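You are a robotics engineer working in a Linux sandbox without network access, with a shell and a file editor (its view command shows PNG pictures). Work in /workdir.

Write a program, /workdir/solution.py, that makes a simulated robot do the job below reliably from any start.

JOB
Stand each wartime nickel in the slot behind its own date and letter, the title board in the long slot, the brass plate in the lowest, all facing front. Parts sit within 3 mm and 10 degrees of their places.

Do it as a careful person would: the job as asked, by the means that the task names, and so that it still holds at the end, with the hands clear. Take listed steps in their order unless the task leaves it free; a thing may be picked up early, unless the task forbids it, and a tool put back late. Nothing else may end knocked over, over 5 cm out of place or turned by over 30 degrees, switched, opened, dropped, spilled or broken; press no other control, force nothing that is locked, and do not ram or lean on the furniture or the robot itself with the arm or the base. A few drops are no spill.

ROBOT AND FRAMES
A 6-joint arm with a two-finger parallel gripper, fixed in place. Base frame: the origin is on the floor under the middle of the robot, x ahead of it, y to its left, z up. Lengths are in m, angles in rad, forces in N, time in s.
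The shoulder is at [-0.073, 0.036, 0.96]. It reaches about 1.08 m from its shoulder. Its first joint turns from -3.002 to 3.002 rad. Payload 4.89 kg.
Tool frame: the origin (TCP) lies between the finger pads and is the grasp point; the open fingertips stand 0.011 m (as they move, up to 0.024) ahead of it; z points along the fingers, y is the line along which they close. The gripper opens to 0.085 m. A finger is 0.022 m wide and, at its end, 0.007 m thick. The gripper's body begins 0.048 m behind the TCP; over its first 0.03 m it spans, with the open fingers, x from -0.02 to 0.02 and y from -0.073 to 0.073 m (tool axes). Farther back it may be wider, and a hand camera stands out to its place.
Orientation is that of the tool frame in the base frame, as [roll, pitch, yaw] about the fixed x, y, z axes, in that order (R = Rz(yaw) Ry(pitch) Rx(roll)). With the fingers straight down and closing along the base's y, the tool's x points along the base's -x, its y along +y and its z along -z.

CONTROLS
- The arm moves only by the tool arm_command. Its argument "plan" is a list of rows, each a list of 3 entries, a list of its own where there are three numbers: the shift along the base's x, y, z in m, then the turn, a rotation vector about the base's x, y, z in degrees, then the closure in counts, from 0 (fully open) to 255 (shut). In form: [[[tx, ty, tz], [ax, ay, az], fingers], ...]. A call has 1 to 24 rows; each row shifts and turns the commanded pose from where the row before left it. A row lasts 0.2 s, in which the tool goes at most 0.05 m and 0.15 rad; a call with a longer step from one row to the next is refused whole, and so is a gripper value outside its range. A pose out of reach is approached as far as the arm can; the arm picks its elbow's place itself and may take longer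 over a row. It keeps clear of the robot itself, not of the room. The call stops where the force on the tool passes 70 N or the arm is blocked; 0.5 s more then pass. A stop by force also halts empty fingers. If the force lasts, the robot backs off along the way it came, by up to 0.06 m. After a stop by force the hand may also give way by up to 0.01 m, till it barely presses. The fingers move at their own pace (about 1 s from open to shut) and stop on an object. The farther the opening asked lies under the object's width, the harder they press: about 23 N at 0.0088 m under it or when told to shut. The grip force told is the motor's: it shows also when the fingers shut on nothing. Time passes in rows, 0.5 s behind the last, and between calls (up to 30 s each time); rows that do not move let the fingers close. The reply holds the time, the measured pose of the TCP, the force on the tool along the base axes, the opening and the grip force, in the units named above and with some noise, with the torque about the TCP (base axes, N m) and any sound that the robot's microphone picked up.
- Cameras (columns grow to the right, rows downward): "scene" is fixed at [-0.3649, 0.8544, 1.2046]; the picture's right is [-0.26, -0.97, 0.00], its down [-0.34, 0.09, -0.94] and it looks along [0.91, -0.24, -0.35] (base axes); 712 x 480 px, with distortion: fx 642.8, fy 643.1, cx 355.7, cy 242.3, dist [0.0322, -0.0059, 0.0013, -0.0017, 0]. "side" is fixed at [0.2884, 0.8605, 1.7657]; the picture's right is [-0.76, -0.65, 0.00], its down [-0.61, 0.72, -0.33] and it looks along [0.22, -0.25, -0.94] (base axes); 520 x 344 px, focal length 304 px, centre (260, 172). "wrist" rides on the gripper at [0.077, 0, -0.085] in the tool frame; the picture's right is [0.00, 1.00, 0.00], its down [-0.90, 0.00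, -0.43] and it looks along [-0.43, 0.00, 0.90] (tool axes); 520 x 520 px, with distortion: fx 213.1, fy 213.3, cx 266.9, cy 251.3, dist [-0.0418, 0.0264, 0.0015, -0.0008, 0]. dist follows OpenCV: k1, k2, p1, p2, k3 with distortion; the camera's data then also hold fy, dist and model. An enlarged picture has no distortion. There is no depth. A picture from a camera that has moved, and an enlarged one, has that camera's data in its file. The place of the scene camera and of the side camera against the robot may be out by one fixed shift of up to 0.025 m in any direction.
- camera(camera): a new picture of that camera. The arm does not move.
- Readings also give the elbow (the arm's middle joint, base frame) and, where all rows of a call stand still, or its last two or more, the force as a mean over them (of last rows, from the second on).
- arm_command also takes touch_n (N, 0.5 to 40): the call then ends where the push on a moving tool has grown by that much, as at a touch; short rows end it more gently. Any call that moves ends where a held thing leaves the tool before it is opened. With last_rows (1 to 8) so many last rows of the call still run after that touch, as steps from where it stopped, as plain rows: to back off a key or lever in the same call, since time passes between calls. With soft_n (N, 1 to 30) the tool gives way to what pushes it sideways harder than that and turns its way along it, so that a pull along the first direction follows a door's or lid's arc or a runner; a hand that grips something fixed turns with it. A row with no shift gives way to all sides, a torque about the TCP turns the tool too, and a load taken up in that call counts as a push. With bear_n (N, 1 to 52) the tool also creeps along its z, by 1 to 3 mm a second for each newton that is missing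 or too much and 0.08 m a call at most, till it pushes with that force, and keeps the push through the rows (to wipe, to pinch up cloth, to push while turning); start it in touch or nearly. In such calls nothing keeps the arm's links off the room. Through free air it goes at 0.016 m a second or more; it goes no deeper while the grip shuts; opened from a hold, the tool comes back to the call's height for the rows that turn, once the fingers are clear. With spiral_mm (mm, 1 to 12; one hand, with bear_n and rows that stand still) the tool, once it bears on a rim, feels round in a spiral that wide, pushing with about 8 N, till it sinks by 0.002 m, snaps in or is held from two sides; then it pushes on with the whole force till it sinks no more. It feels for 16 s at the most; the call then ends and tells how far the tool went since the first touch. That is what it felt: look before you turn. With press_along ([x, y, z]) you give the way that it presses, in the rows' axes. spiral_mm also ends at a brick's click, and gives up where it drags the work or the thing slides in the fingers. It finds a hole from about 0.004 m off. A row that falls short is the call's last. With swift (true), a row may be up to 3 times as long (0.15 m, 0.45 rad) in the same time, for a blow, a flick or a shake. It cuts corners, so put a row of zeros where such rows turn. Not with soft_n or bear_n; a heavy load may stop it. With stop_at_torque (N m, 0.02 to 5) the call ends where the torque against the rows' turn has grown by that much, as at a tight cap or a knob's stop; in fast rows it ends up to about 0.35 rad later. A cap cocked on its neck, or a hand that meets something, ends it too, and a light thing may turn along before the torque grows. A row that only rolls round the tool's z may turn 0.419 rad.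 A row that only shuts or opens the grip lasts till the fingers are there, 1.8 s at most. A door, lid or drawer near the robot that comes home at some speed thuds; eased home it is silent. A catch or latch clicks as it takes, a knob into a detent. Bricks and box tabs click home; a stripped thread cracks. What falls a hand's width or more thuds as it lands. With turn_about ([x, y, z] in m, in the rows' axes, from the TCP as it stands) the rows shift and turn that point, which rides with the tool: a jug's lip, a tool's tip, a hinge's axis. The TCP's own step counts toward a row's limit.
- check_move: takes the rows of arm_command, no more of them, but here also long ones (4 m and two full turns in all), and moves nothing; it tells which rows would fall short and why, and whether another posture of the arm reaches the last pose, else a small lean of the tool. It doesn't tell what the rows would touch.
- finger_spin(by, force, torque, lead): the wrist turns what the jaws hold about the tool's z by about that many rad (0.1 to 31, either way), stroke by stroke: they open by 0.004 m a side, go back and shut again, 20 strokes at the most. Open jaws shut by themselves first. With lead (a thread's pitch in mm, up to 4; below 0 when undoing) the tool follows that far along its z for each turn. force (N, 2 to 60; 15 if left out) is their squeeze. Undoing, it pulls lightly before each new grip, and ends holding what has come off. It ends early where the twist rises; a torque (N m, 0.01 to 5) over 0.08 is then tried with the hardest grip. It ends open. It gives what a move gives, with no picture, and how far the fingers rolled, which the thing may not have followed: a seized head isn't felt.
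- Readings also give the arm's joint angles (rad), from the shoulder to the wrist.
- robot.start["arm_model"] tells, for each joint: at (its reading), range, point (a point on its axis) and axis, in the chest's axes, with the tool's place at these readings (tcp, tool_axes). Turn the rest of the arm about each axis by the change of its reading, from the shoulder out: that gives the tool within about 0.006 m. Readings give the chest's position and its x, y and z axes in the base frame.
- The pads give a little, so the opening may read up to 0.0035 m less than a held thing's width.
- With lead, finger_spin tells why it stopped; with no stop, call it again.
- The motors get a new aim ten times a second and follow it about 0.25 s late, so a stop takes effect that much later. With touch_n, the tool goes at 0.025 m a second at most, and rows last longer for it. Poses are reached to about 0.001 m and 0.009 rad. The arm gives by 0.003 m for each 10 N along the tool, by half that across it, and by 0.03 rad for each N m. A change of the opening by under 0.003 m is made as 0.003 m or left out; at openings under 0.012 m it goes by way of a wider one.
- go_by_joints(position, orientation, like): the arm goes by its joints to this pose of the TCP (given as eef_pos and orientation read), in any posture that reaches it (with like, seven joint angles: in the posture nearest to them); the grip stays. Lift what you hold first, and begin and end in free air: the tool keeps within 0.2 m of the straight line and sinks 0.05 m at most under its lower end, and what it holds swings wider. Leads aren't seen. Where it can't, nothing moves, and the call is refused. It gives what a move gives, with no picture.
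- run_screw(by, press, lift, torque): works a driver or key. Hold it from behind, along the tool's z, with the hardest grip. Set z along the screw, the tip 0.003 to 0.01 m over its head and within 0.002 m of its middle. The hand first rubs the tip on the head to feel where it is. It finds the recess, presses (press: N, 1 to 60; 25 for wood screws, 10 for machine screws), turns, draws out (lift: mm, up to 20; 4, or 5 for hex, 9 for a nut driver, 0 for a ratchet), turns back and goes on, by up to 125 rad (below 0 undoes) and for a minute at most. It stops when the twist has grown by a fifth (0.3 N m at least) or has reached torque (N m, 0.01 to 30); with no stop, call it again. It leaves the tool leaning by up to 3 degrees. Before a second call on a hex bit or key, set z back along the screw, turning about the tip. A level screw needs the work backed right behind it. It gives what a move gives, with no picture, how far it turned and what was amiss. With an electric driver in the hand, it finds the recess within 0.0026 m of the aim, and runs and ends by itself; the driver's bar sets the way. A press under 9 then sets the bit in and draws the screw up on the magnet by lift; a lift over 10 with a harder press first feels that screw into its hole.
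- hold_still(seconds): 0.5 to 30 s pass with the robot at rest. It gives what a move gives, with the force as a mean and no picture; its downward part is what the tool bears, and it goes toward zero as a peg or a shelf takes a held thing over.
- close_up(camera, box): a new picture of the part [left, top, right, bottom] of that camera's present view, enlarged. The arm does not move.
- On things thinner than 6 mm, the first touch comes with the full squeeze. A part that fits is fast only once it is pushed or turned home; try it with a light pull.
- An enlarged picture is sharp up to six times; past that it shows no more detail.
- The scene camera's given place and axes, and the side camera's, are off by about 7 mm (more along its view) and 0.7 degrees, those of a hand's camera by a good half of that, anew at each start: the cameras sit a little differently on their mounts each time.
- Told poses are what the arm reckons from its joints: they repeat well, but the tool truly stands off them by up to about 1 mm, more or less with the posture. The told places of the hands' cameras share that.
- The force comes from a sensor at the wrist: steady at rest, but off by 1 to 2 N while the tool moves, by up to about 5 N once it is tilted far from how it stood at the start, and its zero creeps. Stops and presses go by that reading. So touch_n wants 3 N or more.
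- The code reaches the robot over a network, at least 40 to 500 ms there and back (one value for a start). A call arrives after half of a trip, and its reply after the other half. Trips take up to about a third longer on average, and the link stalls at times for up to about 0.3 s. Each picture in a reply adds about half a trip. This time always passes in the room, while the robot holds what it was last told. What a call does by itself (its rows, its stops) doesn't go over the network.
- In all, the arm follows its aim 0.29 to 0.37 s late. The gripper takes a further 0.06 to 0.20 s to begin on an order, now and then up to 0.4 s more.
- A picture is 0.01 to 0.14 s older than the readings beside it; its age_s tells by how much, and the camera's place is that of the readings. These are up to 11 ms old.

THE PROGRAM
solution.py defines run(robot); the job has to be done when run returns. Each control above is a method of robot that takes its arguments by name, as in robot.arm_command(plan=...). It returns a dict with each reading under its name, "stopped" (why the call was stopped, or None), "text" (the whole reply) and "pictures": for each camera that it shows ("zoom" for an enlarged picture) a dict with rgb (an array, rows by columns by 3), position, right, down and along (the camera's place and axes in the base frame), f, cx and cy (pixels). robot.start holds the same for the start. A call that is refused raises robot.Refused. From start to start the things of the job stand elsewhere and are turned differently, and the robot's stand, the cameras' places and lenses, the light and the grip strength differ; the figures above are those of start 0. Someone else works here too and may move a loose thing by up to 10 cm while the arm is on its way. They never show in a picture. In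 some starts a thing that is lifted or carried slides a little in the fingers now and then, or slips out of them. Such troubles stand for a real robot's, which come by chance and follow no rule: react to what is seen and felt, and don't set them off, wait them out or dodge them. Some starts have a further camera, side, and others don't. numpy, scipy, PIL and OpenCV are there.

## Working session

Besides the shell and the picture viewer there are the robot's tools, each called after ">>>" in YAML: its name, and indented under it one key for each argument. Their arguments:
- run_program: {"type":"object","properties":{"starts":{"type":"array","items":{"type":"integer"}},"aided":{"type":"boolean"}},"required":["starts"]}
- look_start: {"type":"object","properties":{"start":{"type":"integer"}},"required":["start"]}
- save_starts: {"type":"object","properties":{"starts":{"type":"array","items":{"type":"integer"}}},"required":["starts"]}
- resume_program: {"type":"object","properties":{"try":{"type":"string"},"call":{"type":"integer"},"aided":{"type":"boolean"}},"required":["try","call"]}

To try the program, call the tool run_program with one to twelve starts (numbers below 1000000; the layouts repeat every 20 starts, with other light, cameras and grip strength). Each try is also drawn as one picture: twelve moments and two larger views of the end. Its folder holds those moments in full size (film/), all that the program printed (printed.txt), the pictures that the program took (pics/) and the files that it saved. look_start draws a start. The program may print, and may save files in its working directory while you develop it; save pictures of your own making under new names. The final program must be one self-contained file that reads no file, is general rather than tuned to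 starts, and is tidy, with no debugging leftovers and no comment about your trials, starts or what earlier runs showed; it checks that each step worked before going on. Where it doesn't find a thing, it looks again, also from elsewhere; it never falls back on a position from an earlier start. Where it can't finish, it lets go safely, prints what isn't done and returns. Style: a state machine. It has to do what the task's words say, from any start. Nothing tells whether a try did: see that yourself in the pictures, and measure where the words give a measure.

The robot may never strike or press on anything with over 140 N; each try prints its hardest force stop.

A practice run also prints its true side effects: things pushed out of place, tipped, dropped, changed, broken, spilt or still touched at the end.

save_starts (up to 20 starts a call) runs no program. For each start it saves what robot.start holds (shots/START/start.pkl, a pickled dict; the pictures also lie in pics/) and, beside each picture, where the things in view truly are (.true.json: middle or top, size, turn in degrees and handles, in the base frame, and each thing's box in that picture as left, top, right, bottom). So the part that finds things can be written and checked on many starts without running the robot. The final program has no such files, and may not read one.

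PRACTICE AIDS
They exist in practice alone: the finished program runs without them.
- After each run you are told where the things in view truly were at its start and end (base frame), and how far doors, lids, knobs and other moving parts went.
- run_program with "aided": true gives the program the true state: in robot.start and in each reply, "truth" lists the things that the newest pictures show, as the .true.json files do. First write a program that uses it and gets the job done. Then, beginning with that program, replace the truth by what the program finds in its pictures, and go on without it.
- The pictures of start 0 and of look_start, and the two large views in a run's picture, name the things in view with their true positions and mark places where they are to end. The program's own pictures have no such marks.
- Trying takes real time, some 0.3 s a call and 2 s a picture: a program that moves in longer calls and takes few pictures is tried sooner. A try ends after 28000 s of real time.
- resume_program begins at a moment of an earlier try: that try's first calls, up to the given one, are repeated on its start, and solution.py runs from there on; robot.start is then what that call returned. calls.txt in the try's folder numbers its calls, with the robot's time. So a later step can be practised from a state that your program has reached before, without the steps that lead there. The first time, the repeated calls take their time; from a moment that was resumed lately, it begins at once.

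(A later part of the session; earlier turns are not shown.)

View /workdir/ov_side.png

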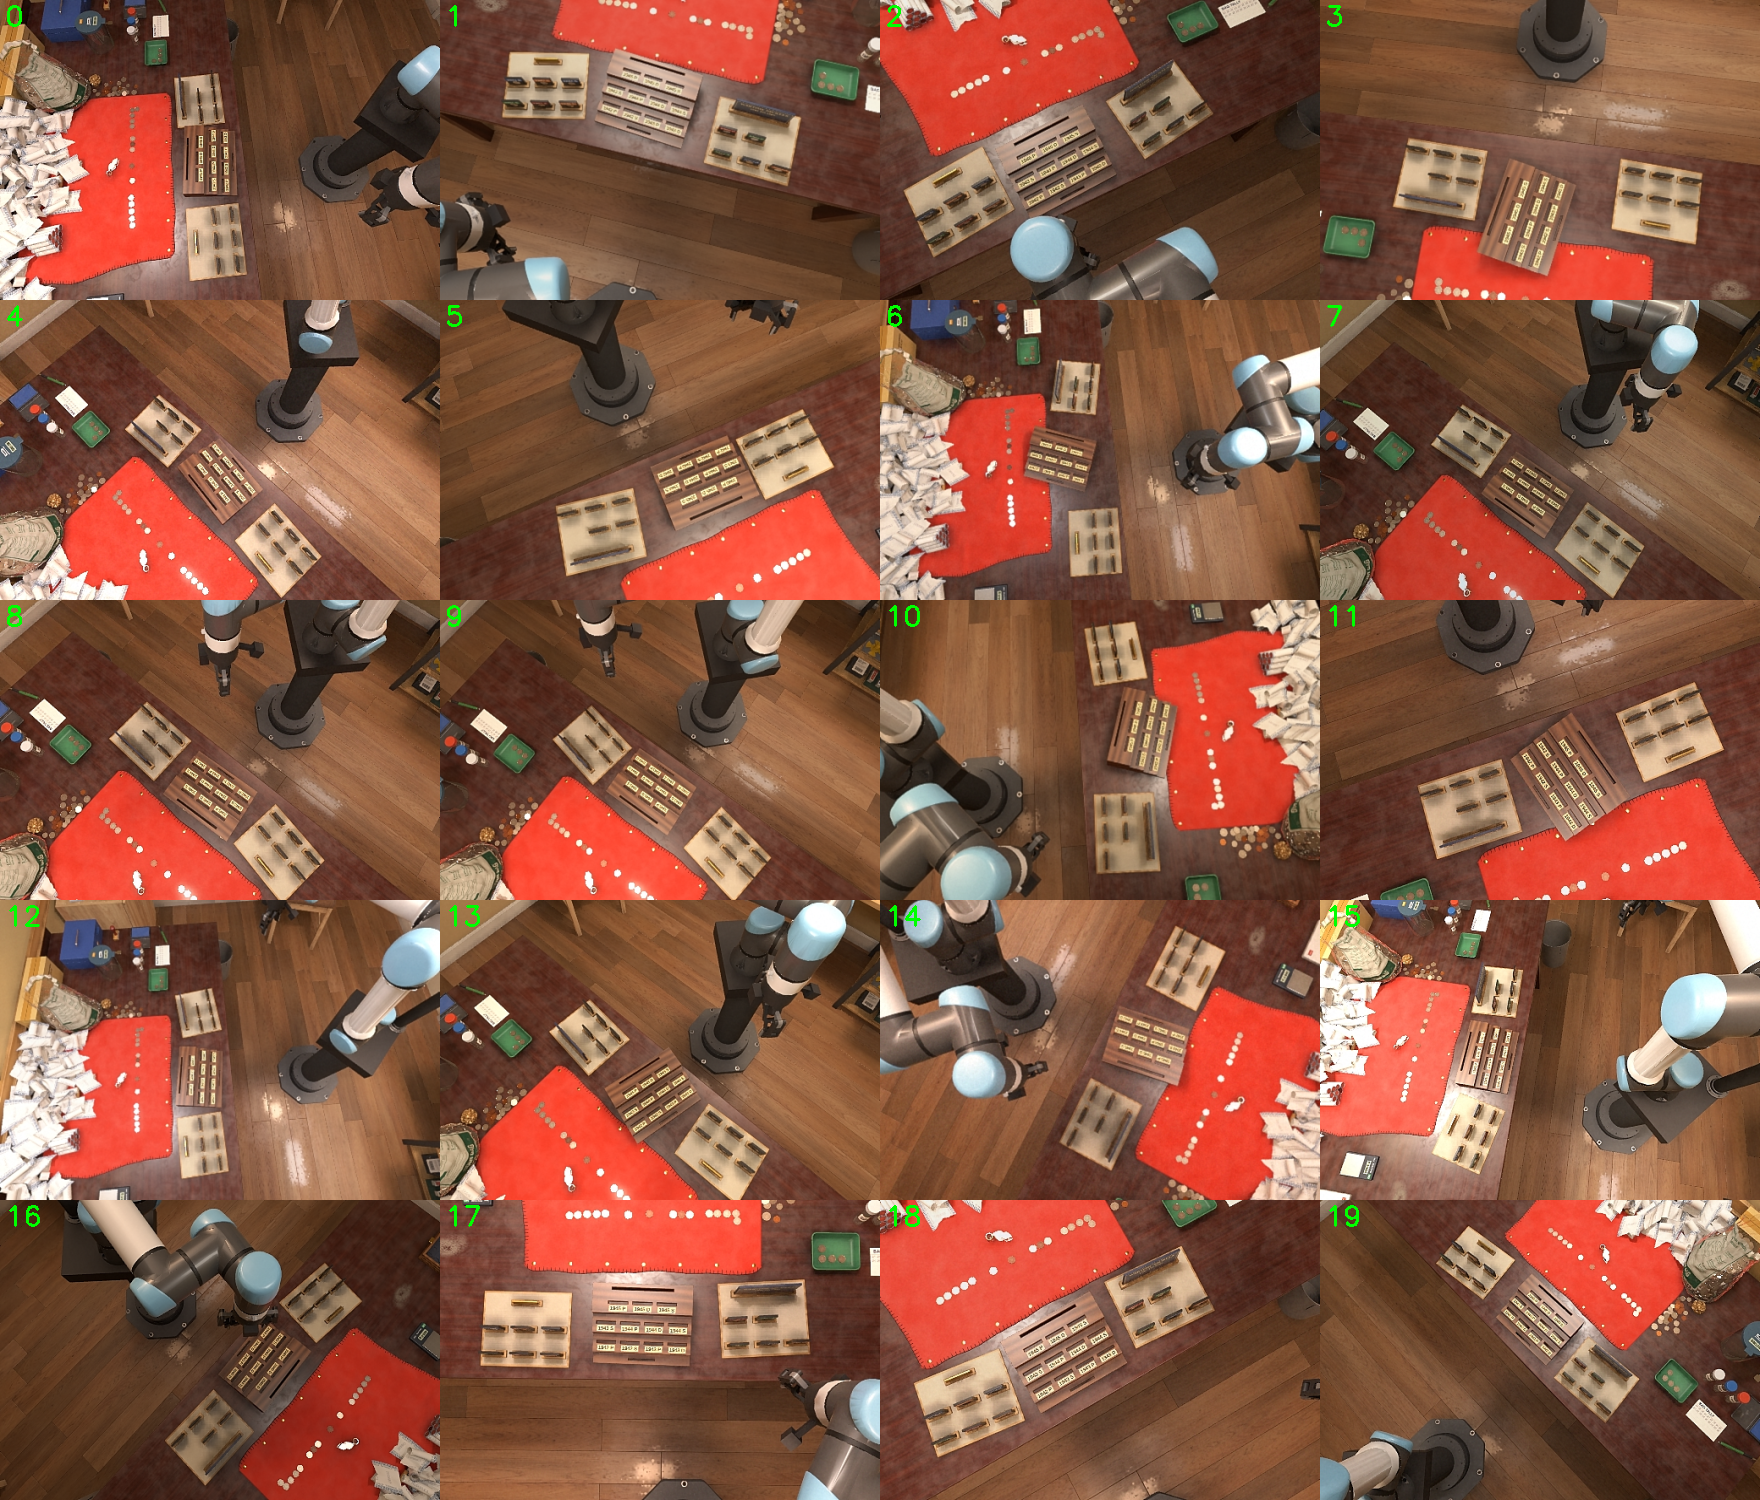

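```bash
cd /workdir; cat > solution.py <<'E'
import numpy as np, pickle, time, math
from scipy.spatial.transform import Rotation as Rot
def Rtool(a):
    x=np.array([math.cos(a),math.sin(a),0]); z=np.array([0,0,-1.]); return np.column_stack([x,np.cross(z,x),z])
def run(robot):
    s=robot.start
    print(s['truth'])
    st=[t for t in s['truth'] if 'stand' in t['name']][0]
    c=np.array(st['centre']); a=math.radians(st['yaw'])
    ex=np.array([math.cos(a),math.sin(a),0]); ey=np.array([-ex[1],ex[0],0])
    log=[]
    def go(p,R):
        t=time.time()
        r=robot.go_by_joints(position=list(map(float,p)),orientation=list(map(float,Rot.from_matrix(R).as_euler('xyz'))))
        print(r['text'],list(r['pictures']) if 'pictures' in r else None,time.time()-t); return r
    def snap(box=None):
        t=time.time()
        r=robot.camera(camera='wrist') if box is None else robot.close_up(camera='wrist',box=box)
        print(r['text'],{k:{a:(b.shape if a=='rgb' else b) for a,b in v.items()} for k,v in r['pictures'].items()},time.time()-t)
        log.append({k:v for k,v in r.items()})
    R=Rtool(a-math.pi/2)
    go(c+[0,0,0.20]+ey*0.03,R)
    snap(); snap([130,20,400,290]); snap([180,80,270,170]);snap([260,80,350,170])
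    t=time.time()
    r=robot.arm_command(plan=[[[0,0,0],[0,0,0],235]]*6); print(r['text'],list(r['pictures']),time.time()-t)
    snap()
    r=robot.close_up(camera='side',box=[200,130,300,230]); print(r['text'])
    go(c+[0,0,0.16]-ex*0.28-ey*0.02,R)
    snap(); snap([130,20,400,290])
    go(c+[0,0,0.16]+ex*0.28+ey*0.02,R)
    snap(); snap([130,20,400,290])
    pickle.dump(log,open('log.pkl','wb'))
E
```

```text
(no output)
```

>>> run_program:
  starts: [0]
  aided: true

```text
start 0: the program crashed; ended at 8 s after 9 calls; force stops 0; side effects: none; picture: runs/003_start0/film.png
truly, at the start (base frame, m): stepped coin stand middle [0.515, 0.667, 0.795], turned -49.0 degrees; wartime nickel holder middle [0.675, 0.543, 0.793], turned -43.0 degrees; wartime nickel holder middle [0.271, 0.825, 0.793], turned -44.0 degrees; wartime nickel holder middle [0.688, 0.44, 0.793], turned -43.0 degrees; wartime nickel holder middle [0.26, 0.928, 0.793], turned -44.0 degrees; wartime nickel holder middle [0.374, 0.816, 0.793], turned -44.0 degrees; wartime nickel holder middle [0.733, 0.488, 0.793], turned -43.0 degrees; wartime nickel holder middle [0.214, 0.881, 0.793], turned -44.0 degrees; wartime nickel holder middle [0.63, 0.495, 0.793], turned -43.0 degrees; wartime nickel holder middle [0.746, 0.385, 0.793], turned -43.0 degrees; wartime nickel holder middle [0.328, 0.769, 0.793], turned -44.0 degrees; wartime nickel holder middle [0.317, 0.872, 0.793], turned -44.0 degrees; title board middle [0.782, 0.539, 0.81], turned -43.0 degrees; brass plate middle [0.366, 0.922, 0.782], turned -44.0 degrees
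truly, at the end (base frame, m): stepped coin stand middle [0.515, 0.667, 0.795], turned -49.0 degrees; wartime nickel holder middle [0.675, 0.543, 0.793], turned -43.0 degrees; wartime nickel holder middle [0.271, 0.825, 0.793], turned -44.0 degrees; wartime nickel holder middle [0.688, 0.44, 0.793], turned -43.0 degrees; wartime nickel holder middle [0.26, 0.928, 0.793], turned -44.0 degrees; wartime nickel holder middle [0.374, 0.816, 0.793], turned -44.0 degrees; wartime nickel holder middle [0.733, 0.488, 0.793], turned -43.0 degrees; wartime nickel holder middle [0.214, 0.881, 0.793], turned -44.0 degrees; wartime nickel holder middle [0.63, 0.495, 0.793], turned -43.0 degrees; wartime nickel holder middle [0.746, 0.385, 0.793], turned -43.0 degrees; wartime nickel holder middle [0.328, 0.769, 0.793], turned -44.0 degrees; wartime nickel holder middle [0.317, 0.872, 0.793], turned -44.0 degrees; title board middle [0.782, 0.539, 0.81], turned -43.0 degrees; brass plate middle [0.366, 0.922, 0.782], turned -44.0 degrees; second nickel board middle [0.735, 0.49, 0.774], turned -43.0 degrees; nickel middle [0.75, 0.877, 0.763], turned -35.0 degrees
': array([0.6817, 0.5927, 0.4289]), 'along': array([ 0.3258,  0.279 , -0.9033]), 'f': 403.3, 'cx': 263.1, 'cy': 445.4, 'age_s': 0.107, 'rgb': (520, 520, 3)}} 0.4700467586517334
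5.61 times; it has an f, cx and cy of its own {'zoom': {'position': array([0.4782, 0.6384, 1.0806]), 'right': array([-0.6551,  0.7555, -0.0029]), 'down': array([0.6817, 0.5927, 0.429 ]), 'along': array([ 0.3258,  0.2791, -0.9033]), 'f': 1194.6, 'cx': 498.3, 'cy': 978.6, 'age_s': 0.093, 'rgb': (520, 520, 3)}} 0.37207889556884766
5.59 times; it has an f, cx and cy of its own {'zoom': {'position': array([0.4782, 0.6384, 1.0806]), 'right': array([-0.6551,  0.7555, -0.0028]), 'down': array([0.6817, 0.5927, 0.429 ]), 'along': array([ 0.3258,  0.2791, -0.9033]), 'f': 1191.3, 'cx': 42.0, 'cy': 977.4, 'age_s': 0.093, 'rgb': (520, 520, 3)}} 0.3368813991546631
time: 7.5
eef_pos: [0.5376, 0.6861, 0.9954]
orientation: [-3.138, 0.0, -2.426]
force: [0.5, 0.0, 0.1]
mean force: [0.11, 0.05, 0.38]
moment: [0.0, 0.07, 0.01]
grip_width: 0.0067
finger_force: 0.1
joint angles: [0.803, 0.904, 0.0, 0.628, 1.532, 1.574, 0.089]
elbow: [0.2871, 0.2449, 1.223]
joints allow a turn about the tool's z of: [2.967, -3.142]
chest position: [0.0001, 0.0001, 0.9599]
chest axes: [[1.0, 0.0, 0.0], [0.0, 1.0, 0.0], [0.0, 0.0, 1.0]] [] 0.8971233367919922
taken {'wrist': {'position': array([0.4788, 0.637 , 1.0807]), 'right': array([-0.6551,  0.7556, -0.003 ]), 'down': array([0.6817, 0.5927, 0.4291]), 'along': array([ 0.326 ,  0.279 , -0.9033]), 'f': 213.1, 'cx': 266.9, 'cy': 251.3, 'fy': 213.3, 'dist': array([-0.0418,  0.0264,  0.0015, -0.0008,  0.    ]), 'model': 'radial', 'age_s': 0.092, 'rgb': (520, 520, 3)}} 0.717555046081543
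3.44 times; it has an f, cx and cy of its own
Traceback (most recent call last):
  File "solution.py", line 28, in run
    go(c+[0,0,0.16]-ex*0.28-ey*0.02,R)
    ~~^^^^^^^^^^^^^^^^^^^^^^^^^^^^^^^^
  File "solution.py", line 14, in go
    r=robot.go_by_joints(position=list(map(float,p)),orientation=list(map(float,Rot.from_matrix(R).as_euler('xyz'))))
Refused: it found no way there; nothing moved
```

```bash
cd /workdir; ls -R runs/003_start0 | head -60; cat runs/003_start0/calls.txt; cut -c1-400 runs/003_start0/printed.txt | head -40
```

```text
runs/003_start0:
calls.txt
film
film.png
pics
printed.txt
solution.py

runs/003_start0/film:
00_0s.png
01_0s.png
02_0s.png
03_8s.png
04_8s.png
05_8s.png
06_8s.png
07_8s.png
08_8s.png
09_8s.png
10_8s.png
11_8s.png

runs/003_start0/pics:
000_scene.json
000_scene.png
000_side.json
000_side.png
000_wrist.json
000_wrist.png
002_wrist.json
002_wrist.png
003_zoom.json
003_zoom.png
004_zoom.json
004_zoom.png
005_zoom.json
005_zoom.png
008_wrist.json
008_wrist.png
009_zoom.json
009_zoom.png
1 3.2 s go_by_joints
2 3.3 s camera
3 3.4 s close_up
4 3.5 s close_up
5 3.6 s close_up
6 7.5 s arm_command
7 7.6 s camera
8 7.7 s close_up
[{'name': 'stepped coin stand', 'centre': [0.515, 0.667, 0.795], 'size': [0.26, 0.2, 0.07], 'yaw': -49.0, 'tilt': 0, 'foot_top_z': [0.76, 0.83]}, {'name': 'wartime nickel holder', 'centre': [0.675, 0.543, 0.793], 'size': [0.05, 0.006, 0.05], 'yaw': -43.0, 'tilt': 0, 'foot_top_z': [0.768, 0.818]}, {'name': 'wartime nickel holder', 'centre': [0.271, 0.825, 0.793], 'size': [0.05, 0.006, 0.05], 'yaw':
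time: 3.2
eef_pos: [0.5369, 0.6876, 0.9952]
orientation: [-3.136, 0.0, -2.428]
force: [0.1, 0.3, 0.6]
moment: [-0.05, 0.02, 0.0]
grip_width: 0.0853
finger_force: 0.0
joint angles: [0.805, 0.906, 0.0, 0.625, 1.531, 1.576, 0.091]
elbow: [0.287, 0.2462, 1.2221]
chest position: [0.0001, 0.0001, 0.9599]
chest axes: [[1.0, 0.0, 0.0], [0.0, 1.0, 0.0], [0.0, 0.0, 1.0]] [] 0.7920262813568115
taken {'wrist': {'position': array([0.4782, 0.6384, 1.0806]), 'right': array([-0.6551,  0.7556, -0.003 ]), 'down': array([0.6817, 0.5927, 0.429 ]), 'along': array([ 0.3259,  0.279 , -0.9033]), 'f': 213.1, 'cx': 266.9, 'cy': 251.3, 'fy': 213.3, 'dist': array([-0.0418,  0.0264,  0.0015, -0.0008,  0.    ]), 'model': 'radial', 'age_s': 0.087, 'rgb': (520, 520, 3)}} 0.6259818077087402
1.89 times; it has an f, cx and cy of its own {'zoom': {'position': array([0.4782, 0.6384, 1.0806]), 'right': array([-0.6551,  0.7556, -0.0029]), 'down': array([0.6817, 0.5927, 0.4289]), 'along': array([ 0.3258,  0.279 , -0.9033]), 'f': 403.3, 'cx': 263.1, 'cy': 445.4, 'age_s': 0.107, 'rgb': (520, 520, 3)}} 0.4700467586517334
5.61 times; it has an f, cx and cy of its own {'zoom': {'position': array([0.4782, 0.6384, 1.0806]), 'right': array([-0.6551,  0.7555, -0.0029]), 'down': array([0.6817, 0.5927, 0.429 ]), 'along': array([ 0.3258,  0.2791, -0.9033]), 'f': 1194.6, 'cx': 498.3, 'cy': 978.6, 'age_s': 0.093, 'rgb': (520, 520, 3)}} 0.37207889556884766
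5.59 times; it has an f, cx and cy of its own {'zoom': {'position': array([0.4782, 0.6384, 1.0806]), 'right': array([-0.6551,  0.7555, -0.0028]), 'down': array([0.6817, 0.5927, 0.429 ]), 'along': array([ 0.3258,  0.2791, -0.9033]), 'f': 1191.3, 'cx': 42.0, 'cy': 977.4, 'age_s': 0.093, 'rgb': (520, 520, 3)}} 0.3368813991546631
time: 7.5
eef_pos: [0.5376, 0.6861, 0.9954]
orientation: [-3.138, 0.0, -2.426]
force: [0.5, 0.0, 0.1]
mean force: [0.11, 0.05, 0.38]
moment: [0.0, 0.07, 0.01]
grip_width: 0.0067
finger_force: 0.1
joint angles: [0.803, 0.904, 0.0, 0.628, 1.532, 1.574, 0.089]
elbow: [0.2871, 0.2449, 1.223]
joints allow a turn about the tool's z of: [2.967, -3.142]
chest position: [0.0001, 0.0001, 0.9599]
chest axes: [[1.0, 0.0, 0.0], [0.0, 1.0, 0.0], [0.0, 0.0, 1.0]] [] 0.8971233367919922
taken {'wrist': {'position': array([0.4788, 0.637 , 1.0807]), 'right': array([-0.6551,  0.7556, -0.003 ]), 'down': array([0.6817, 0.5927, 0.4291]), 'along': array([ 0.326 ,  0.279 , -0.9033]), 'f': 213.1, 'cx': 266.9, 'cy': 251.3, 'fy': 213.3, 'dist': array([-0.0418,  0.0264,  0.0015, -0.0008,  0.    ]), 'model': 'radial', 'age_s': 0.092, 'rgb': (520, 520, 3)}} 0.717555046081543
3.44 times; it has an f, cx and cy of its own
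Traceback (most recent call last):
  File "solution.py", line 28, in run
    go(c+[0,0,0.16]-ex*0.28-ey*0.02,R)
    ~~^^^^^^^^^^^^^^^^^^^^^^^^^^^^^^^^
  File "solution.py", line 14, in go
```

View /workdir/runs/003_start0/film.png

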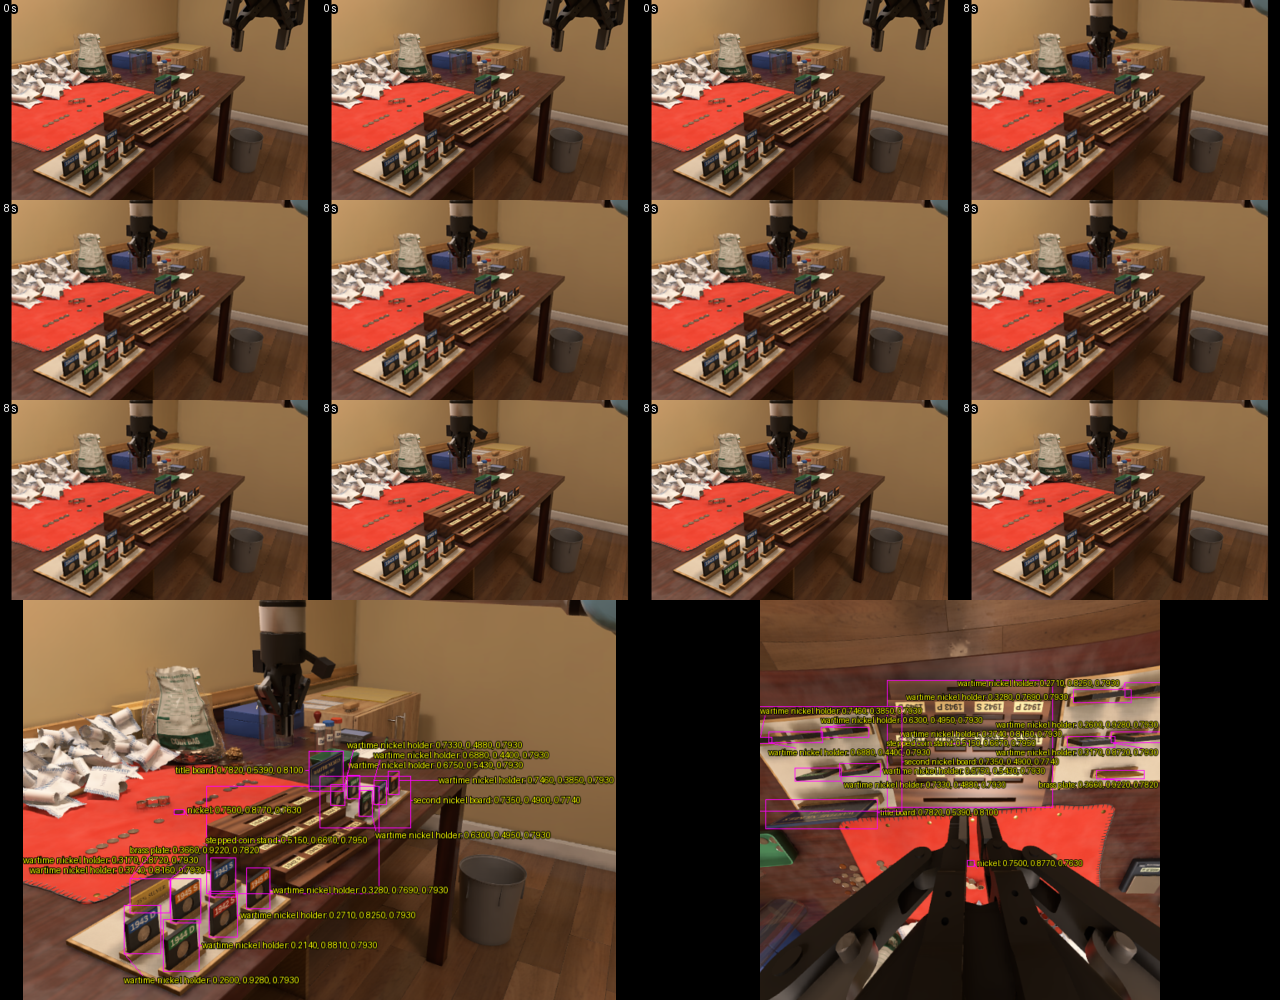

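```bash
cd /workdir; cat > mont.py <<'E'
import sys,cv2,numpy as np
out=sys.argv[1]; nc=int(sys.argv[2]); fs=sys.argv[3:]
ims=[cv2.imread(f) for f in fs]
H=max(i.shape[0] for i in ims);W=max(i.shape[1] for i in ims)
L=[]
for f,i in zip(fs,ims):
    c=np.zeros((H,W,3),np.uint8);c[:i.shape[0],:i.shape[1]]=i;cv2.putText(c,f.split('/')[-1],(3,14),0,0.5,(0,255,0),1);L.append(c)
while len(L)%nc:L.append(np.zeros((H,W,3),np.uint8))
cv2.imwrite(out,np.vstack([np.hstack(L[i:i+nc]) for i in range(0,len(L),nc)]))
E
cd runs/003_start0/pics; python3 /workdir/mont.py /workdir/m.png 3 002_wrist.png 003_zoom.png 004_zoom.png 005_zoom.png 008_wrist.png 009_zoom.png
```

```text
(no output)
```

View /workdir/m.png

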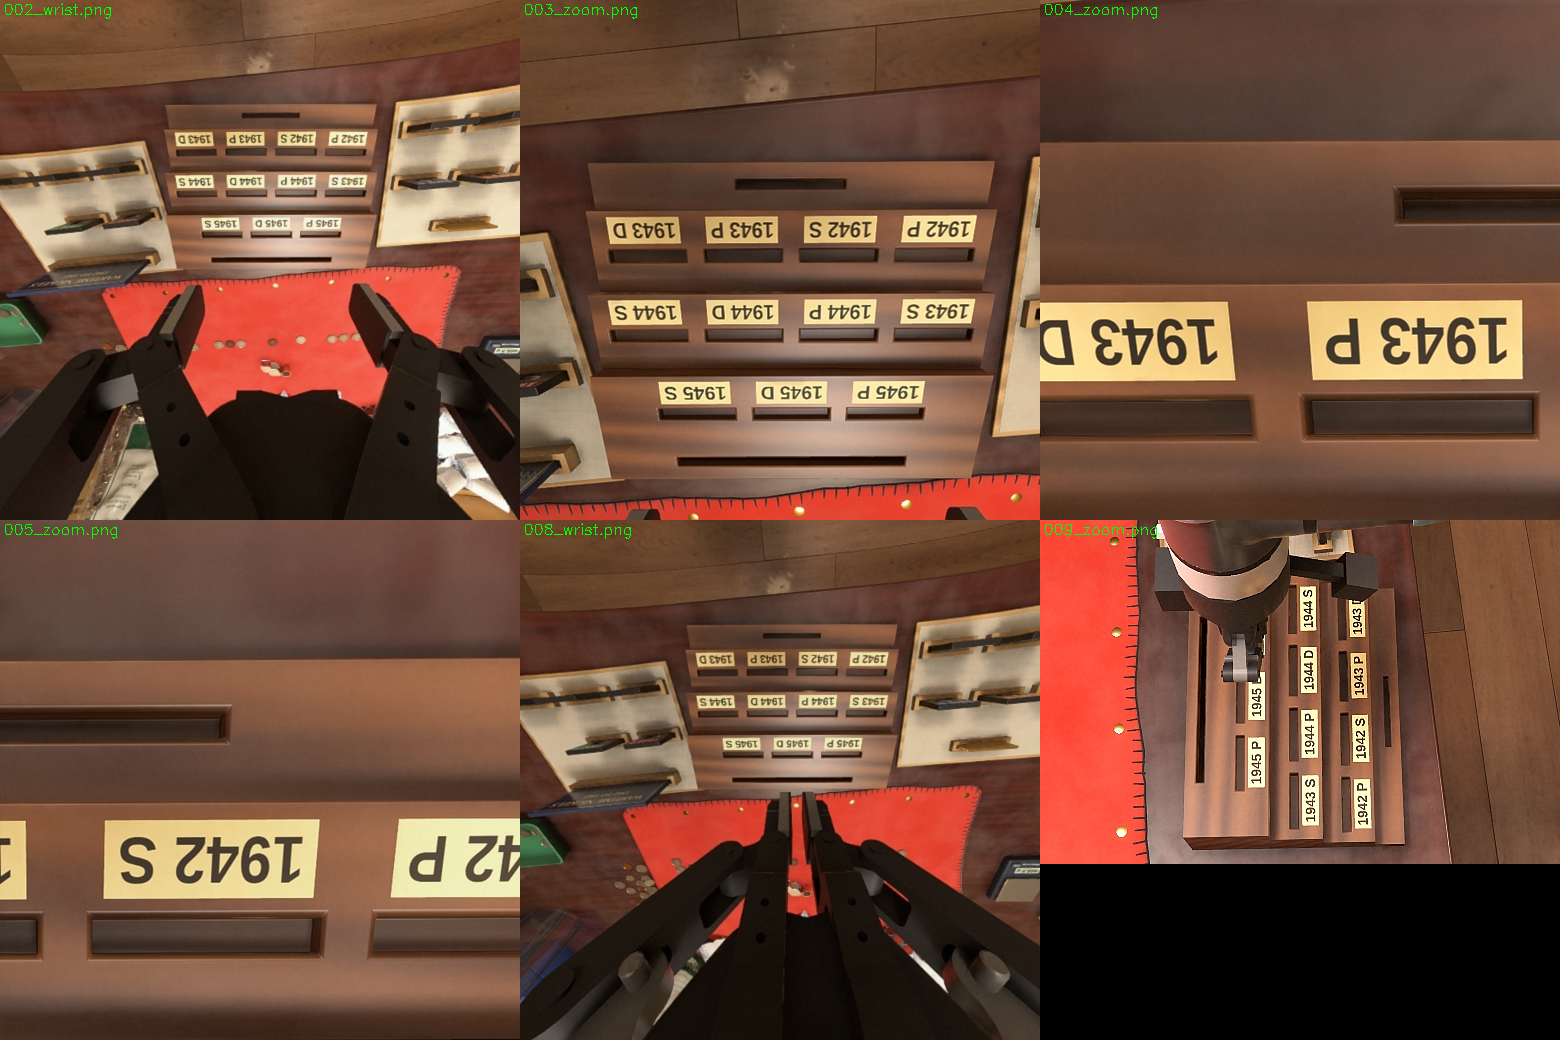

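```bash
cd /workdir; cat > kin.py <<'E'
import numpy as np, math, pickle, json, glob
from scipy.spatial.transform import Rotation as Rot
B=np.array([0.06,0,0.96]);A2=0.425;A3=0.3922;D4=0.1333;D5=0.0997;D6=0.242
def ik(p,R):
    z=R[:,2];W=p-D6*z-B
    r=math.hypot(W[0],W[1]); q1=math.atan2(W[1],W[0])-math.asin(min(1,D4/r))
    e=np.array([math.cos(q1),math.sin(q1),0]); n=np.array([-e[1],e[0],0])
    u=np.cross(z,n); u/=np.linalg.norm(u)
    P=W-D5*u; x=P@e; h=P[2]; d=math.hypot(x,h)
    return A2+A3-d,q1,u
def truth(s):
    th={}
    for f in glob.glob(f'shots/{s}/pics/*.true.json'):
        for t in json.load(open(f))['things']: th[(t['name'],tuple(t['centre']))]=t
    return list(th.values())
def frame(yaw):
    a=math.radians(yaw); return np.array([[math.cos(a),-math.sin(a),0],[math.sin(a),math.cos(a),0],[0,0,1]])
def grasp(kind,tilt):
    if kind=='edge': R0=np.array([[0,-1,0],[-1,0,0],[0,0,-1.]]).T
    else: R0=np.array([[1,0,0],[0,-1,0],[0,0,-1.]]).T
    return R0@Rot.from_euler('y',tilt,degrees=True).as_matrix()
if __name__=='__main__':
    d=pickle.load(open('shots/0/start.pkl','rb'));m=d['arm_model']
    P=np.array(m['point']);A=np.array(m['axis'])
    print(ik(np.array(d['eef_pos']),np.array(m['tool_axes']).T))
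    n=A[1]
    def inpl(v): return np.linalg.norm(v-n*(v@n))
    print(inpl(P[3]-P[1]),inpl(P[4]-P[3]),(P[6]-P[0])@n,(P[6]-P[5])@A[5])
    for s in range(20):
        T=truth(s); st=[t for t in T if 'stand' in t['name']][0]
        def need(p,F,lift):
            o=[]
            for kind in('edge','face'):
                best=None
                for t in sorted(range(-60,61,2),key=abs):
                    R=F@grasp(kind,t)
                    if ik(p,R)[0]>0.004 and ik(p+[0,0,lift],R)[0]>0.004: best=t;break
                o.append('--' if best is None else str(best))
            return '/'.join(o)
        L=[]
        parts=[t for t in T if t['name'] in('wartime nickel holder','title board','brass plate')]
        parts.sort(key=lambda t:(t['name'],t['centre'][0]))
        for t in parts:
            p=np.array(t['centre']);p[2]=t['foot_top_z'][1]-0.005
            L.append(t['name'][0]+need(p,frame(t['yaw']),0.03))
        print(s,'pick ',' '.join(L))
        F=frame(st['yaw']);c=np.array(st['centre']);c[2]=0.76
        sl=[(0,-.08,.035),(0,.083,.14)]+[(x,-.03,.07) for x in(-.093,-.031,.031,.093)]+[(x,.01,.088) for x in(-.093,-.031,.031,.093)]+[(x,.05,.106) for x in(-.062,0,.062)]
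        print(s,'place',' '.join(need(c+F@np.array(q),F,0.03) for q in sl))
E
python3 kin.py
```

```text
(0.22189823966758115, 1.3063892422860546, array([2.61336962e-01, 9.65247468e-01, 5.63128405e-04]))
0.4249647260900776 0.3919482676903611 0.13403943000000001 -0.09997278000000002
0 pick  b-16/-36 t0/0 w0/0 w-10/-18 w0/0 w0/0 w0/0 w0/0 w0/0 w0/0 w0/0 w0/0 w0/0
0 place 0/0 0/0 0/0 0/0 0/0 0/0 0/0 0/0 0/0 0/0 0/0 0/0 0/0
1 pick  b0/0 t0/0 w0/0 w0/0 w0/0 w0/0 w0/0 w0/0 w0/0 w0/0 w0/0 w0/0 w0/0
1 place 0/0 0/0 0/0 0/0 0/0 0/0 0/0 0/0 0/0 0/0 0/0 0/0 0/0
2 pick  b-14/-56 t0/0 w0/0 w-6/-10 w0/0 w0/0 w0/0 w0/0 w0/0 w0/0 w0/0 w0/0 w0/0
2 place 0/0 0/0 0/0 0/0 0/0 0/0 0/0 0/0 0/0 0/0 0/0 0/0 0/0
3 pick  b-8/-16 t-4/10 w0/0 w-4/-4 w0/0 w0/0 w0/0 w0/0 w0/0 w0/0 w0/0 w0/0 w0/0
3 place 0/0 0/0 --/-20 16/-4 0/0 0/0 --/-18 14/-4 0/0 0/0 --/-10 0/0 0/0
4 pick  b-12/-18 t0/0 w0/0 w0/0 w-10/-12 w0/0 w0/0 w0/0 w0/0 w0/0 w0/0 w0/0 w0/0
4 place 0/0 0/0 0/0 0/0 0/0 0/0 0/0 0/0 0/0 0/0 0/0 0/0 0/0
5 pick  b0/0 t0/0 w0/0 w0/0 w0/0 w0/0 w0/0 w0/0 w0/0 w0/0 w0/0 w0/0 w0/0
5 place 0/0 0/0 0/0 0/0 0/0 0/0 0/0 0/0 0/0 0/0 0/0 0/0 0/0
6 pick  b-6/-12 t0/0 w0/0 w-2/-2 w0/0 w0/0 w0/0 w0/0 w0/0 w0/0 w0/0 w0/0 w0/0
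6 place 8/-4 0/0 --/-22 14/-6 0/0 0/0 52/-18 6/-4 0/0 0/0 20/-8 0/0 0/0
7 pick  b0/0 t0/0 w0/0 w0/0 w0/0 w0/0 w0/0 w0/0 w0/0 w0/0 w0/0 w0/0 w0/0
7 place 0/0 0/0 0/0 0/0 0/0 0/0 0/0 0/0 0/0 0/0 0/0 0/0 0/0
8 pick  b0/0 t0/0 w0/0 w0/0 w0/0 w0/0 w0/0 w0/0 w0/0 w0/0 w0/0 w0/0 w0/0
8 place 0/0 0/0 0/0 0/0 0/0 0/0 0/0 0/0 0/0 0/0 0/0 0/0 0/0
9 pick  b0/0 t0/0 w0/0 w0/0 w0/0 w0/0 w0/0 w0/0 w0/0 w0/0 w0/0 w0/0 w0/0
9 place 0/0 0/0 0/0 0/0 0/0 0/0 0/0 0/0 0/0 0/0 0/0 0/0 0/0
10 pick  b0/0 t0/0 w0/0 w0/0 w0/0 w0/0 w0/0 w0/0 w0/0 w0/0 w0/0 w0/0 w0/0
10 place 0/0 0/0 0/0 0/0 0/0 0/0 0/0 0/0 0/0 0/0 0/0 0/0 0/0
11 pick  b-6/-10 t0/0 w0/0 w0/0 w0/0 w0/0 w0/0 w0/0 w0/0 w0/0 w0/0 w0/0 w0/0
11 place 0/0 0/0 0/0 0/0 0/0 0/0 0/0 0/0 0/0 0/0 0/0 0/0 0/0
12 pick  b-8/-18 t0/0 w0/0 w-2/-4 w0/0 w0/0 w0/0 w0/0 w0/0 w0/0 w0/0 w0/0 w0/0
12 place 0/0 0/0 0/0 0/0 0/0 0/0 0/0 0/0 0/0 0/0 0/0 0/0 0/0
13 pick  b0/0 t0/0 w0/0 w0/0 w0/0 w0/0 w0/0 w0/0 w0/0 w0/0 w0/0 w0/0 w0/0
13 place 0/0 0/0 0/0 0/0 0/0 0/0 0/0 0/0 0/0 0/0 0/0 0/0 0/0
14 pick  b0/0 t0/0 w0/0 w0/0 w0/0 w0/0 w0/0 w0/0 w0/0 w0/0 w0/0 w0/0 w0/0
14 place 0/0 0/0 0/0 0/0 0/0 0/0 0/0 0/0 0/0 0/0 0/0 0/0 0/0
15 pick  b0/0 t0/0 w0/0 w0/0 w0/0 w0/0 w0/0 w0/0 w0/0 w0/0 w0/0 w0/0 w0/0
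15 place 0/0 0/0 0/0 0/0 0/0 0/0 0/0 0/0 0/0 0/0 0/0 0/0 0/0
16 pick  b0/0 t0/0 w0/0 w0/0 w0/0 w0/0 w0/0 w0/0 w0/0 w0/0 w0/0 w0/0 w0/0
16 place 0/0 0/0 0/0 0/0 0/0 0/0 0/0 0/0 0/0 0/0 0/0 0/0 0/0
17 pick  b-12/-20 t0/0 w0/0 w-12/-14 w0/0 w0/0 w0/0 w0/0 w0/0 w0/0 w0/0 w0/0 w0/0
17 place 0/0 0/0 0/0 0/0 0/0 0/0 0/0 0/0 0/0 0/0 0/0 0/0 0/0
18 pick  b0/0 t0/0 w0/0 w0/0 w0/0 w0/0 w0/0 w0/0 w0/0 w0/0 w0/0 w0/0 w0/0
18 place 0/0 0/0 0/0 0/0 0/0 0/0 0/0 0/0 0/0 0/0 0/0 0/0 0/0
19 pick  b-2/-4 t0/0 w0/0 w0/0 w0/0 w0/0 w0/0 w0/0 w0/0 w0/0 w0/0 w0/0 w0/0
19 place 0/0 0/0 0/0 0/0 0/0 0/0 0/0 0/0 0/0 0/0 0/0 0/0 0/0
```

```bash
cd /workdir; mkdir -p dev; cat > dev/base.py <<'E'
import numpy as np, pickle, time, math
from scipy.spatial.transform import Rotation as Rot
def frame(yaw):
    a=math.radians(yaw); return np.array([[math.cos(a),-math.sin(a),0],[math.sin(a),math.cos(a),0],[0,0,1]])
def Rtool(a,tilt=0,side=0):
    x=np.array([math.cos(a),math.sin(a),0]); z=np.array([0,0,-1.])
    return np.column_stack([x,np.cross(z,x),z])@Rot.from_euler('yx',[tilt,side],degrees=True).as_matrix()
CAM=np.array([0.077,0,-0.085])
class A:
    def __init__(s,robot):
        s.r=robot; s.g=0; s.log=[]; s.upd(robot.start); s.cp=s.p.copy(); s.cR=s.R.copy()
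    def upd(s,r):
        s.last=r; s.p=np.array(r['eef_pos']); s.R=Rot.from_euler('xyz',r['orientation']).as_matrix(); s.q=r['joint angles']
    def go(s,p,R=None,g=None,step=0.04,hold=2,**kw):
        R=s.cR if R is None else R
        if g is not None: s.g=g
        d=np.array(p)-s.cp; rv=Rot.from_matrix(R@s.cR.T).as_rotvec()
        q=s.q[6]-rv[2]
        if abs(q)>3.0 and abs(rv[2])>1: 
            n=np.linalg.norm(rv); rv=rv/n*(n-2*math.pi)
        n=max(1,int(math.ceil(max(np.linalg.norm(d)/step,np.linalg.norm(rv)/0.14))))
        rows=[[list(d/n),list(np.degrees(rv/n)),s.g]]*n+[[[0,0,0],[0,0,0],s.g]]*hold
        for i in range(0,len(rows),24):
            r=s.r.arm_command(plan=rows[i:i+24],**kw); s.upd(r)
            if r['stopped']: break
        s.cp=np.array(p,float); s.cR=R
        print('go t=%.1f err'%r['time'],np.round((s.p-s.cp)*1000,1),np.round(np.degrees(Rot.from_matrix(s.R@R.T).as_rotvec()),2),'F',r['force'],'w',r['grip_width'],r['finger_force'],r['stopped'],'q',r['joint angles'][3],r['joint angles'][6])
        if r['stopped']: print(r['text']); s.cp=s.p.copy(); s.cR=s.R.copy()
        return r
    def snap(s,box=None,tag='',cam='wrist'):
        r=s.r.camera(camera=cam) if box is None else s.r.close_up(camera=cam,box=[int(b) for b in box])
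        pic=list(r['pictures'].values())[0]
        s.log.append(dict(pic=pic,p=s.p.copy(),R=s.R.copy(),tag=tag,truth=r.get('truth'),keys=list(r)))
        return pic
    def zoom(s,X,half,tag=''):
        c=s.p+s.R@CAM; d=s.R.T@(np.array(X)-c)
        z=d@[-0.428,0,0.9036]; u=266.9+213*d[1]/z; v=251.3+213*(d@[-0.9036,0,-0.428])/z
        u=min(max(u,half),520-half);v=min(max(v,half),520-half)
        return s.snap([u-half,v-half,u+half,v+half],tag)
    def save(s): pickle.dump(s.log,open('log.pkl','wb'))
E
cat dev/base.py - > solution.py <<'E'
def run(robot):
    a=A(robot); T=robot.start['truth']
    st=[t for t in T if 'stand' in t['name']][0]
    c=np.array(st['centre']); c[2]=0.76; F=frame(st['yaw']); y=math.radians(st['yaw'])
    try:
        for k,(az,off,h,tilt) in enumerate([(-90,0.04,0.30,0),(-90,0.12,0.26,0),(0,0.04,0.30,0),(0,0.16,0.26,0),(-180,0.04,0.30,0),(-180,0.16,0.26,0),(90,0.04,0.30,0),(-90,0.22,0.22,-20)]):
            R=Rtool(y+math.radians(az),tilt)
            eye=c+off*np.array([math.cos(y+math.radians(az)),math.sin(y+math.radians(az)),0])+[0,0,h]
            a.go(eye-R@CAM,R)
            a.snap(tag='stand')
            for x in(-.065,.065):
                for yy in (-.045,.045):
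                    a.zoom(c+F@[x,yy,0.045],70,'stand')
        for name in('brass plate','title board'):
            t=[t for t in T if t['name']==name][0]
            Ft=frame(t['yaw']); y=math.radians(t['yaw']); c=np.array(t['centre'])-Ft[:,1]*0.067; c[2]=0.76
            for k,(az,off,h,tilt) in enumerate([(-90,0.20,0.24,-10),(-90,0.08,0.28,0),(-10,0.10,0.28,0),(-170,0.10,0.28,0)]):
                R=Rtool(y+math.radians(az),tilt)
                eye=c+off*np.array([math.cos(y+math.radians(az)),math.sin(y+math.radians(az)),0])+[0,0,h]
                a.go(eye-R@CAM,R)
                a.snap(tag=name)
                for x in(-.06,.06):
                    for yy in (-.045,.045):
                        a.zoom(c+Ft@[x,yy,0.02],70,name)
    finally: a.save()
E
```

```text
(no output)
```

>>> run_program:
  starts: [15]
  aided: true

```text
start 15: the program ran to its end; ended at 68 s after 99 calls; force stops 0; side effects: none; picture: runs/004_start15/film.png
truly, at the start (base frame, m): stepped coin stand middle [0.55, 0.483, 0.795], turned -46.0 degrees; wartime nickel holder middle [0.734, 0.335, 0.793], turned -43.0 degrees; wartime nickel holder middle [0.302, 0.668, 0.793], turned -58.0 degrees; wartime nickel holder middle [0.747, 0.233, 0.793], turned -43.0 degrees; wartime nickel holder middle [0.314, 0.771, 0.793], turned -58.0 degrees; wartime nickel holder middle [0.4, 0.636, 0.793], turned -58.0 degrees; wartime nickel holder middle [0.792, 0.281, 0.793], turned -43.0 degrees; wartime nickel holder middle [0.259, 0.736, 0.793], turned -58.0 degrees; wartime nickel holder middle [0.689, 0.287, 0.793], turned -43.0 degrees; wartime nickel holder middle [0.805, 0.178, 0.793], turned -43.0 degrees; wartime nickel holder middle [0.344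, 0.601, 0.793], turned -58.0 degrees; wartime nickel holder middle [0.357, 0.704, 0.793], turned -58.0 degrees; title board middle [0.84, 0.332, 0.81], turned -43.0 degrees; brass plate middle [0.416, 0.741, 0.782], turned -58.0 degrees
truly, at the end (base frame, m): stepped coin stand middle [0.55, 0.483, 0.795], turned -46.0 degrees; wartime nickel holder middle [0.734, 0.335, 0.793], turned -43.0 degrees; wartime nickel holder middle [0.302, 0.668, 0.793], turned -58.0 degrees; wartime nickel holder middle [0.747, 0.233, 0.793], turned -43.0 degrees; wartime nickel holder middle [0.314, 0.771, 0.793], turned -58.0 degrees; wartime nickel holder middle [0.4, 0.636, 0.793], turned -58.0 degrees; wartime nickel holder middle [0.792, 0.281, 0.793], turned -43.0 degrees; wartime nickel holder middle [0.259, 0.736, 0.793], turned -58.0 degrees; wartime nickel holder middle [0.689, 0.287, 0.793], turned -43.0 degrees; wartime nickel holder middle [0.805, 0.178, 0.793], turned -43.0 degrees; wartime nickel holder middle [0.344, 0.601, 0.793], turned -58.0 degrees; wartime nickel holder middle [0.357, 0.704, 0.793], turned -58.0 degrees; title board middle [0.84, 0.332, 0.81], turned -43.0 degrees; brass plate middle [0.416, 0.741, 0.782], turned -58.0 degrees; second nickel board middle [0.794, 0.282, 0.774], turned -43.0 degrees; nickel middle [1.039, 0.276, 0.765], turned -45.0 degrees
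go t=4.7 err [ 0.6 -0.3  0.4] [-0.15  0.02  0.09] F [-0.2, -0.2, 0.3] w 0.0853 0.1 None q 1.241 -0.18
go t=6.8 err [ 0.5 -0.   1.1] [-0.11 -0.02  0.21] F [0.0, 0.1, 0.5] w 0.0853 0.1 None q 1.583 -0.201
go t=10.6 err [-0.2 -0.3  0.6] [ 0.06 -0.07  0.22] F [0.3, -0.3, -0.1] w 0.0853 0.0 None q 1.379 -1.705
go t=12.9 err [-0.6 -1.   0.3] [-0.02  0.02  0.11] F [-0.4, 0.3, -0.3] w 0.0853 0.0 None q 1.429 -1.878
go t=19.7 err [-0.4 -1.5 -0.4] [-0.23 -0.17  0.19] F [-0.7, 0.2, 0.5] w 0.0853 0.0 None q 1.386 1.328
go t=22.0 err [-0.1 -1.5 -0.7] [-0.19 -0.05 -0.33] F [0.0, -0.1, 1.2] w 0.0853 0.2 None q 1.422 1.511
go t=30.3 err [-2.7  3.8 -2. ] [ -0.26  -0.19 -15.35] F [0.1, 0.6, 0.2] w 0.0853 0.0 None q 1.508 -3.06
go t=37.1 err [-4.2  3.2 -1.6] [  3.86   3.49 -14.61] F [-0.1, -0.7, 0.2] w 0.0853 0.1 None q 2.107 0.033
go t=40.2 err [-4.2  4.3 -1.6] [  2.17   1.32 -15.25] F [-0.4, -0.1, 0.2] w 0.0853 0.1 None q 1.595 0.81
go t=42.3 err [-4.3  3.3 -1.9] [ -0.13   0.07 -15.52] F [-0.6, -0.2, 0.2] w 0.0853 0.0 None q 1.107 0.716
go t=45.8 err [-4.   3.3 -2.1] [ 1.000e-02 -2.000e-02 -1.548e+01] F [0.5, 0.0, 0.4] w 0.0853 0.1 None q 1.171 -0.709
go t=51.3 err [-4.3  3.2 -2. ] [ -0.21   0.11 -15.4 ] F [-0.1, -0.4, -0.1] w 0.0853 0.0 None q 1.049 2.136
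go t=56.2 err [-4.2  2.3 -2. ] [  1.53   2.03 -15.26] F [0.2, -0.6, 0.1] w 0.0853 0.1 None q 1.593 -0.475
go t=58.3 err [-4.4  2.7 -2.3] [  0.07   0.06 -15.63] F [-0.1, -0.5, 0.0] w 0.0853 0.1 None q 1.038 -0.349
go t=61.8 err [-3.7  2.5 -1.8] [  0.25   0.03 -15.53] F [0.0, 0.2, 0.4] w 0.0853 0.0 None q 0.993 -1.773
go t=67.2 err [-5.2  2.2 -2.4] [ -0.14  -0.03 -15.39] F [-0.2, -0.5, 0.1] w 0.0853 0.1 None q 1.089 1.068
```

```bash
cd /workdir; ls runs/004_start15; cd runs/004_start15/pics; ls *.png | tr '\n' ' '; python3 /workdir/mont.py /workdir/m.png 3 $(ls *_wrist.png | sed -n '9,10p;14p') $(ls *_zoom.png | sed -n '33,34p;36p;49,50p;52p')
```

```text
calls.txt
film
film.png
log.pkl
pics
printed.txt
solution.py
000_scene.png 000_side.png 000_wrist.png 002_wrist.png 003_zoom.png 004_zoom.png 005_zoom.png 006_zoom.png 009_wrist.png 010_zoom.png 011_zoom.png 012_zoom.png 013_zoom.png 016_wrist.png 017_zoom.png 018_zoom.png 019_zoom.png 020_zoom.png 022_wrist.png 023_zoom.png 024_zoom.png 025_zoom.png 026_zoom.png 030_wrist.png 031_zoom.png 032_zoom.png 033_zoom.png 034_zoom.png 036_wrist.png 037_zoom.png 038_zoom.png 039_zoom.png 040_zoom.png 044_wrist.png 045_zoom.png 046_zoom.png 047_zoom.png 048_zoom.png 052_wrist.png 053_zoom.png 054_zoom.png 055_zoom.png 056_zoom.png 058_wrist.png 059_zoom.png 060_zoom.png 061_zoom.png 062_zoom.png 065_wrist.png 066_zoom.png 067_zoom.png 068_zoom.png 069_zoom.png 071_wrist.png 072_zoom.png 073_zoom.png 074_zoom.png 075_zoom.png 078_wrist.png 079_zoom.png 080_zoom.png 081_zoom.png 082_zoom.png 084_wrist.png 085_zoom.png 087_zoom.png 088_zoom.png 089_zoom.png 091_wrist.png 092_zoom.png 093_zoom.png 094_zoom.png 095_zoom.png 098_wrist.png 099_zoom.png 100_zoom.png 101_zoom.png 102_zoom.png 105_wrist.png 106_zoom.png 107_zoom.png 108_zoom.png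 109_zoom.png 
```

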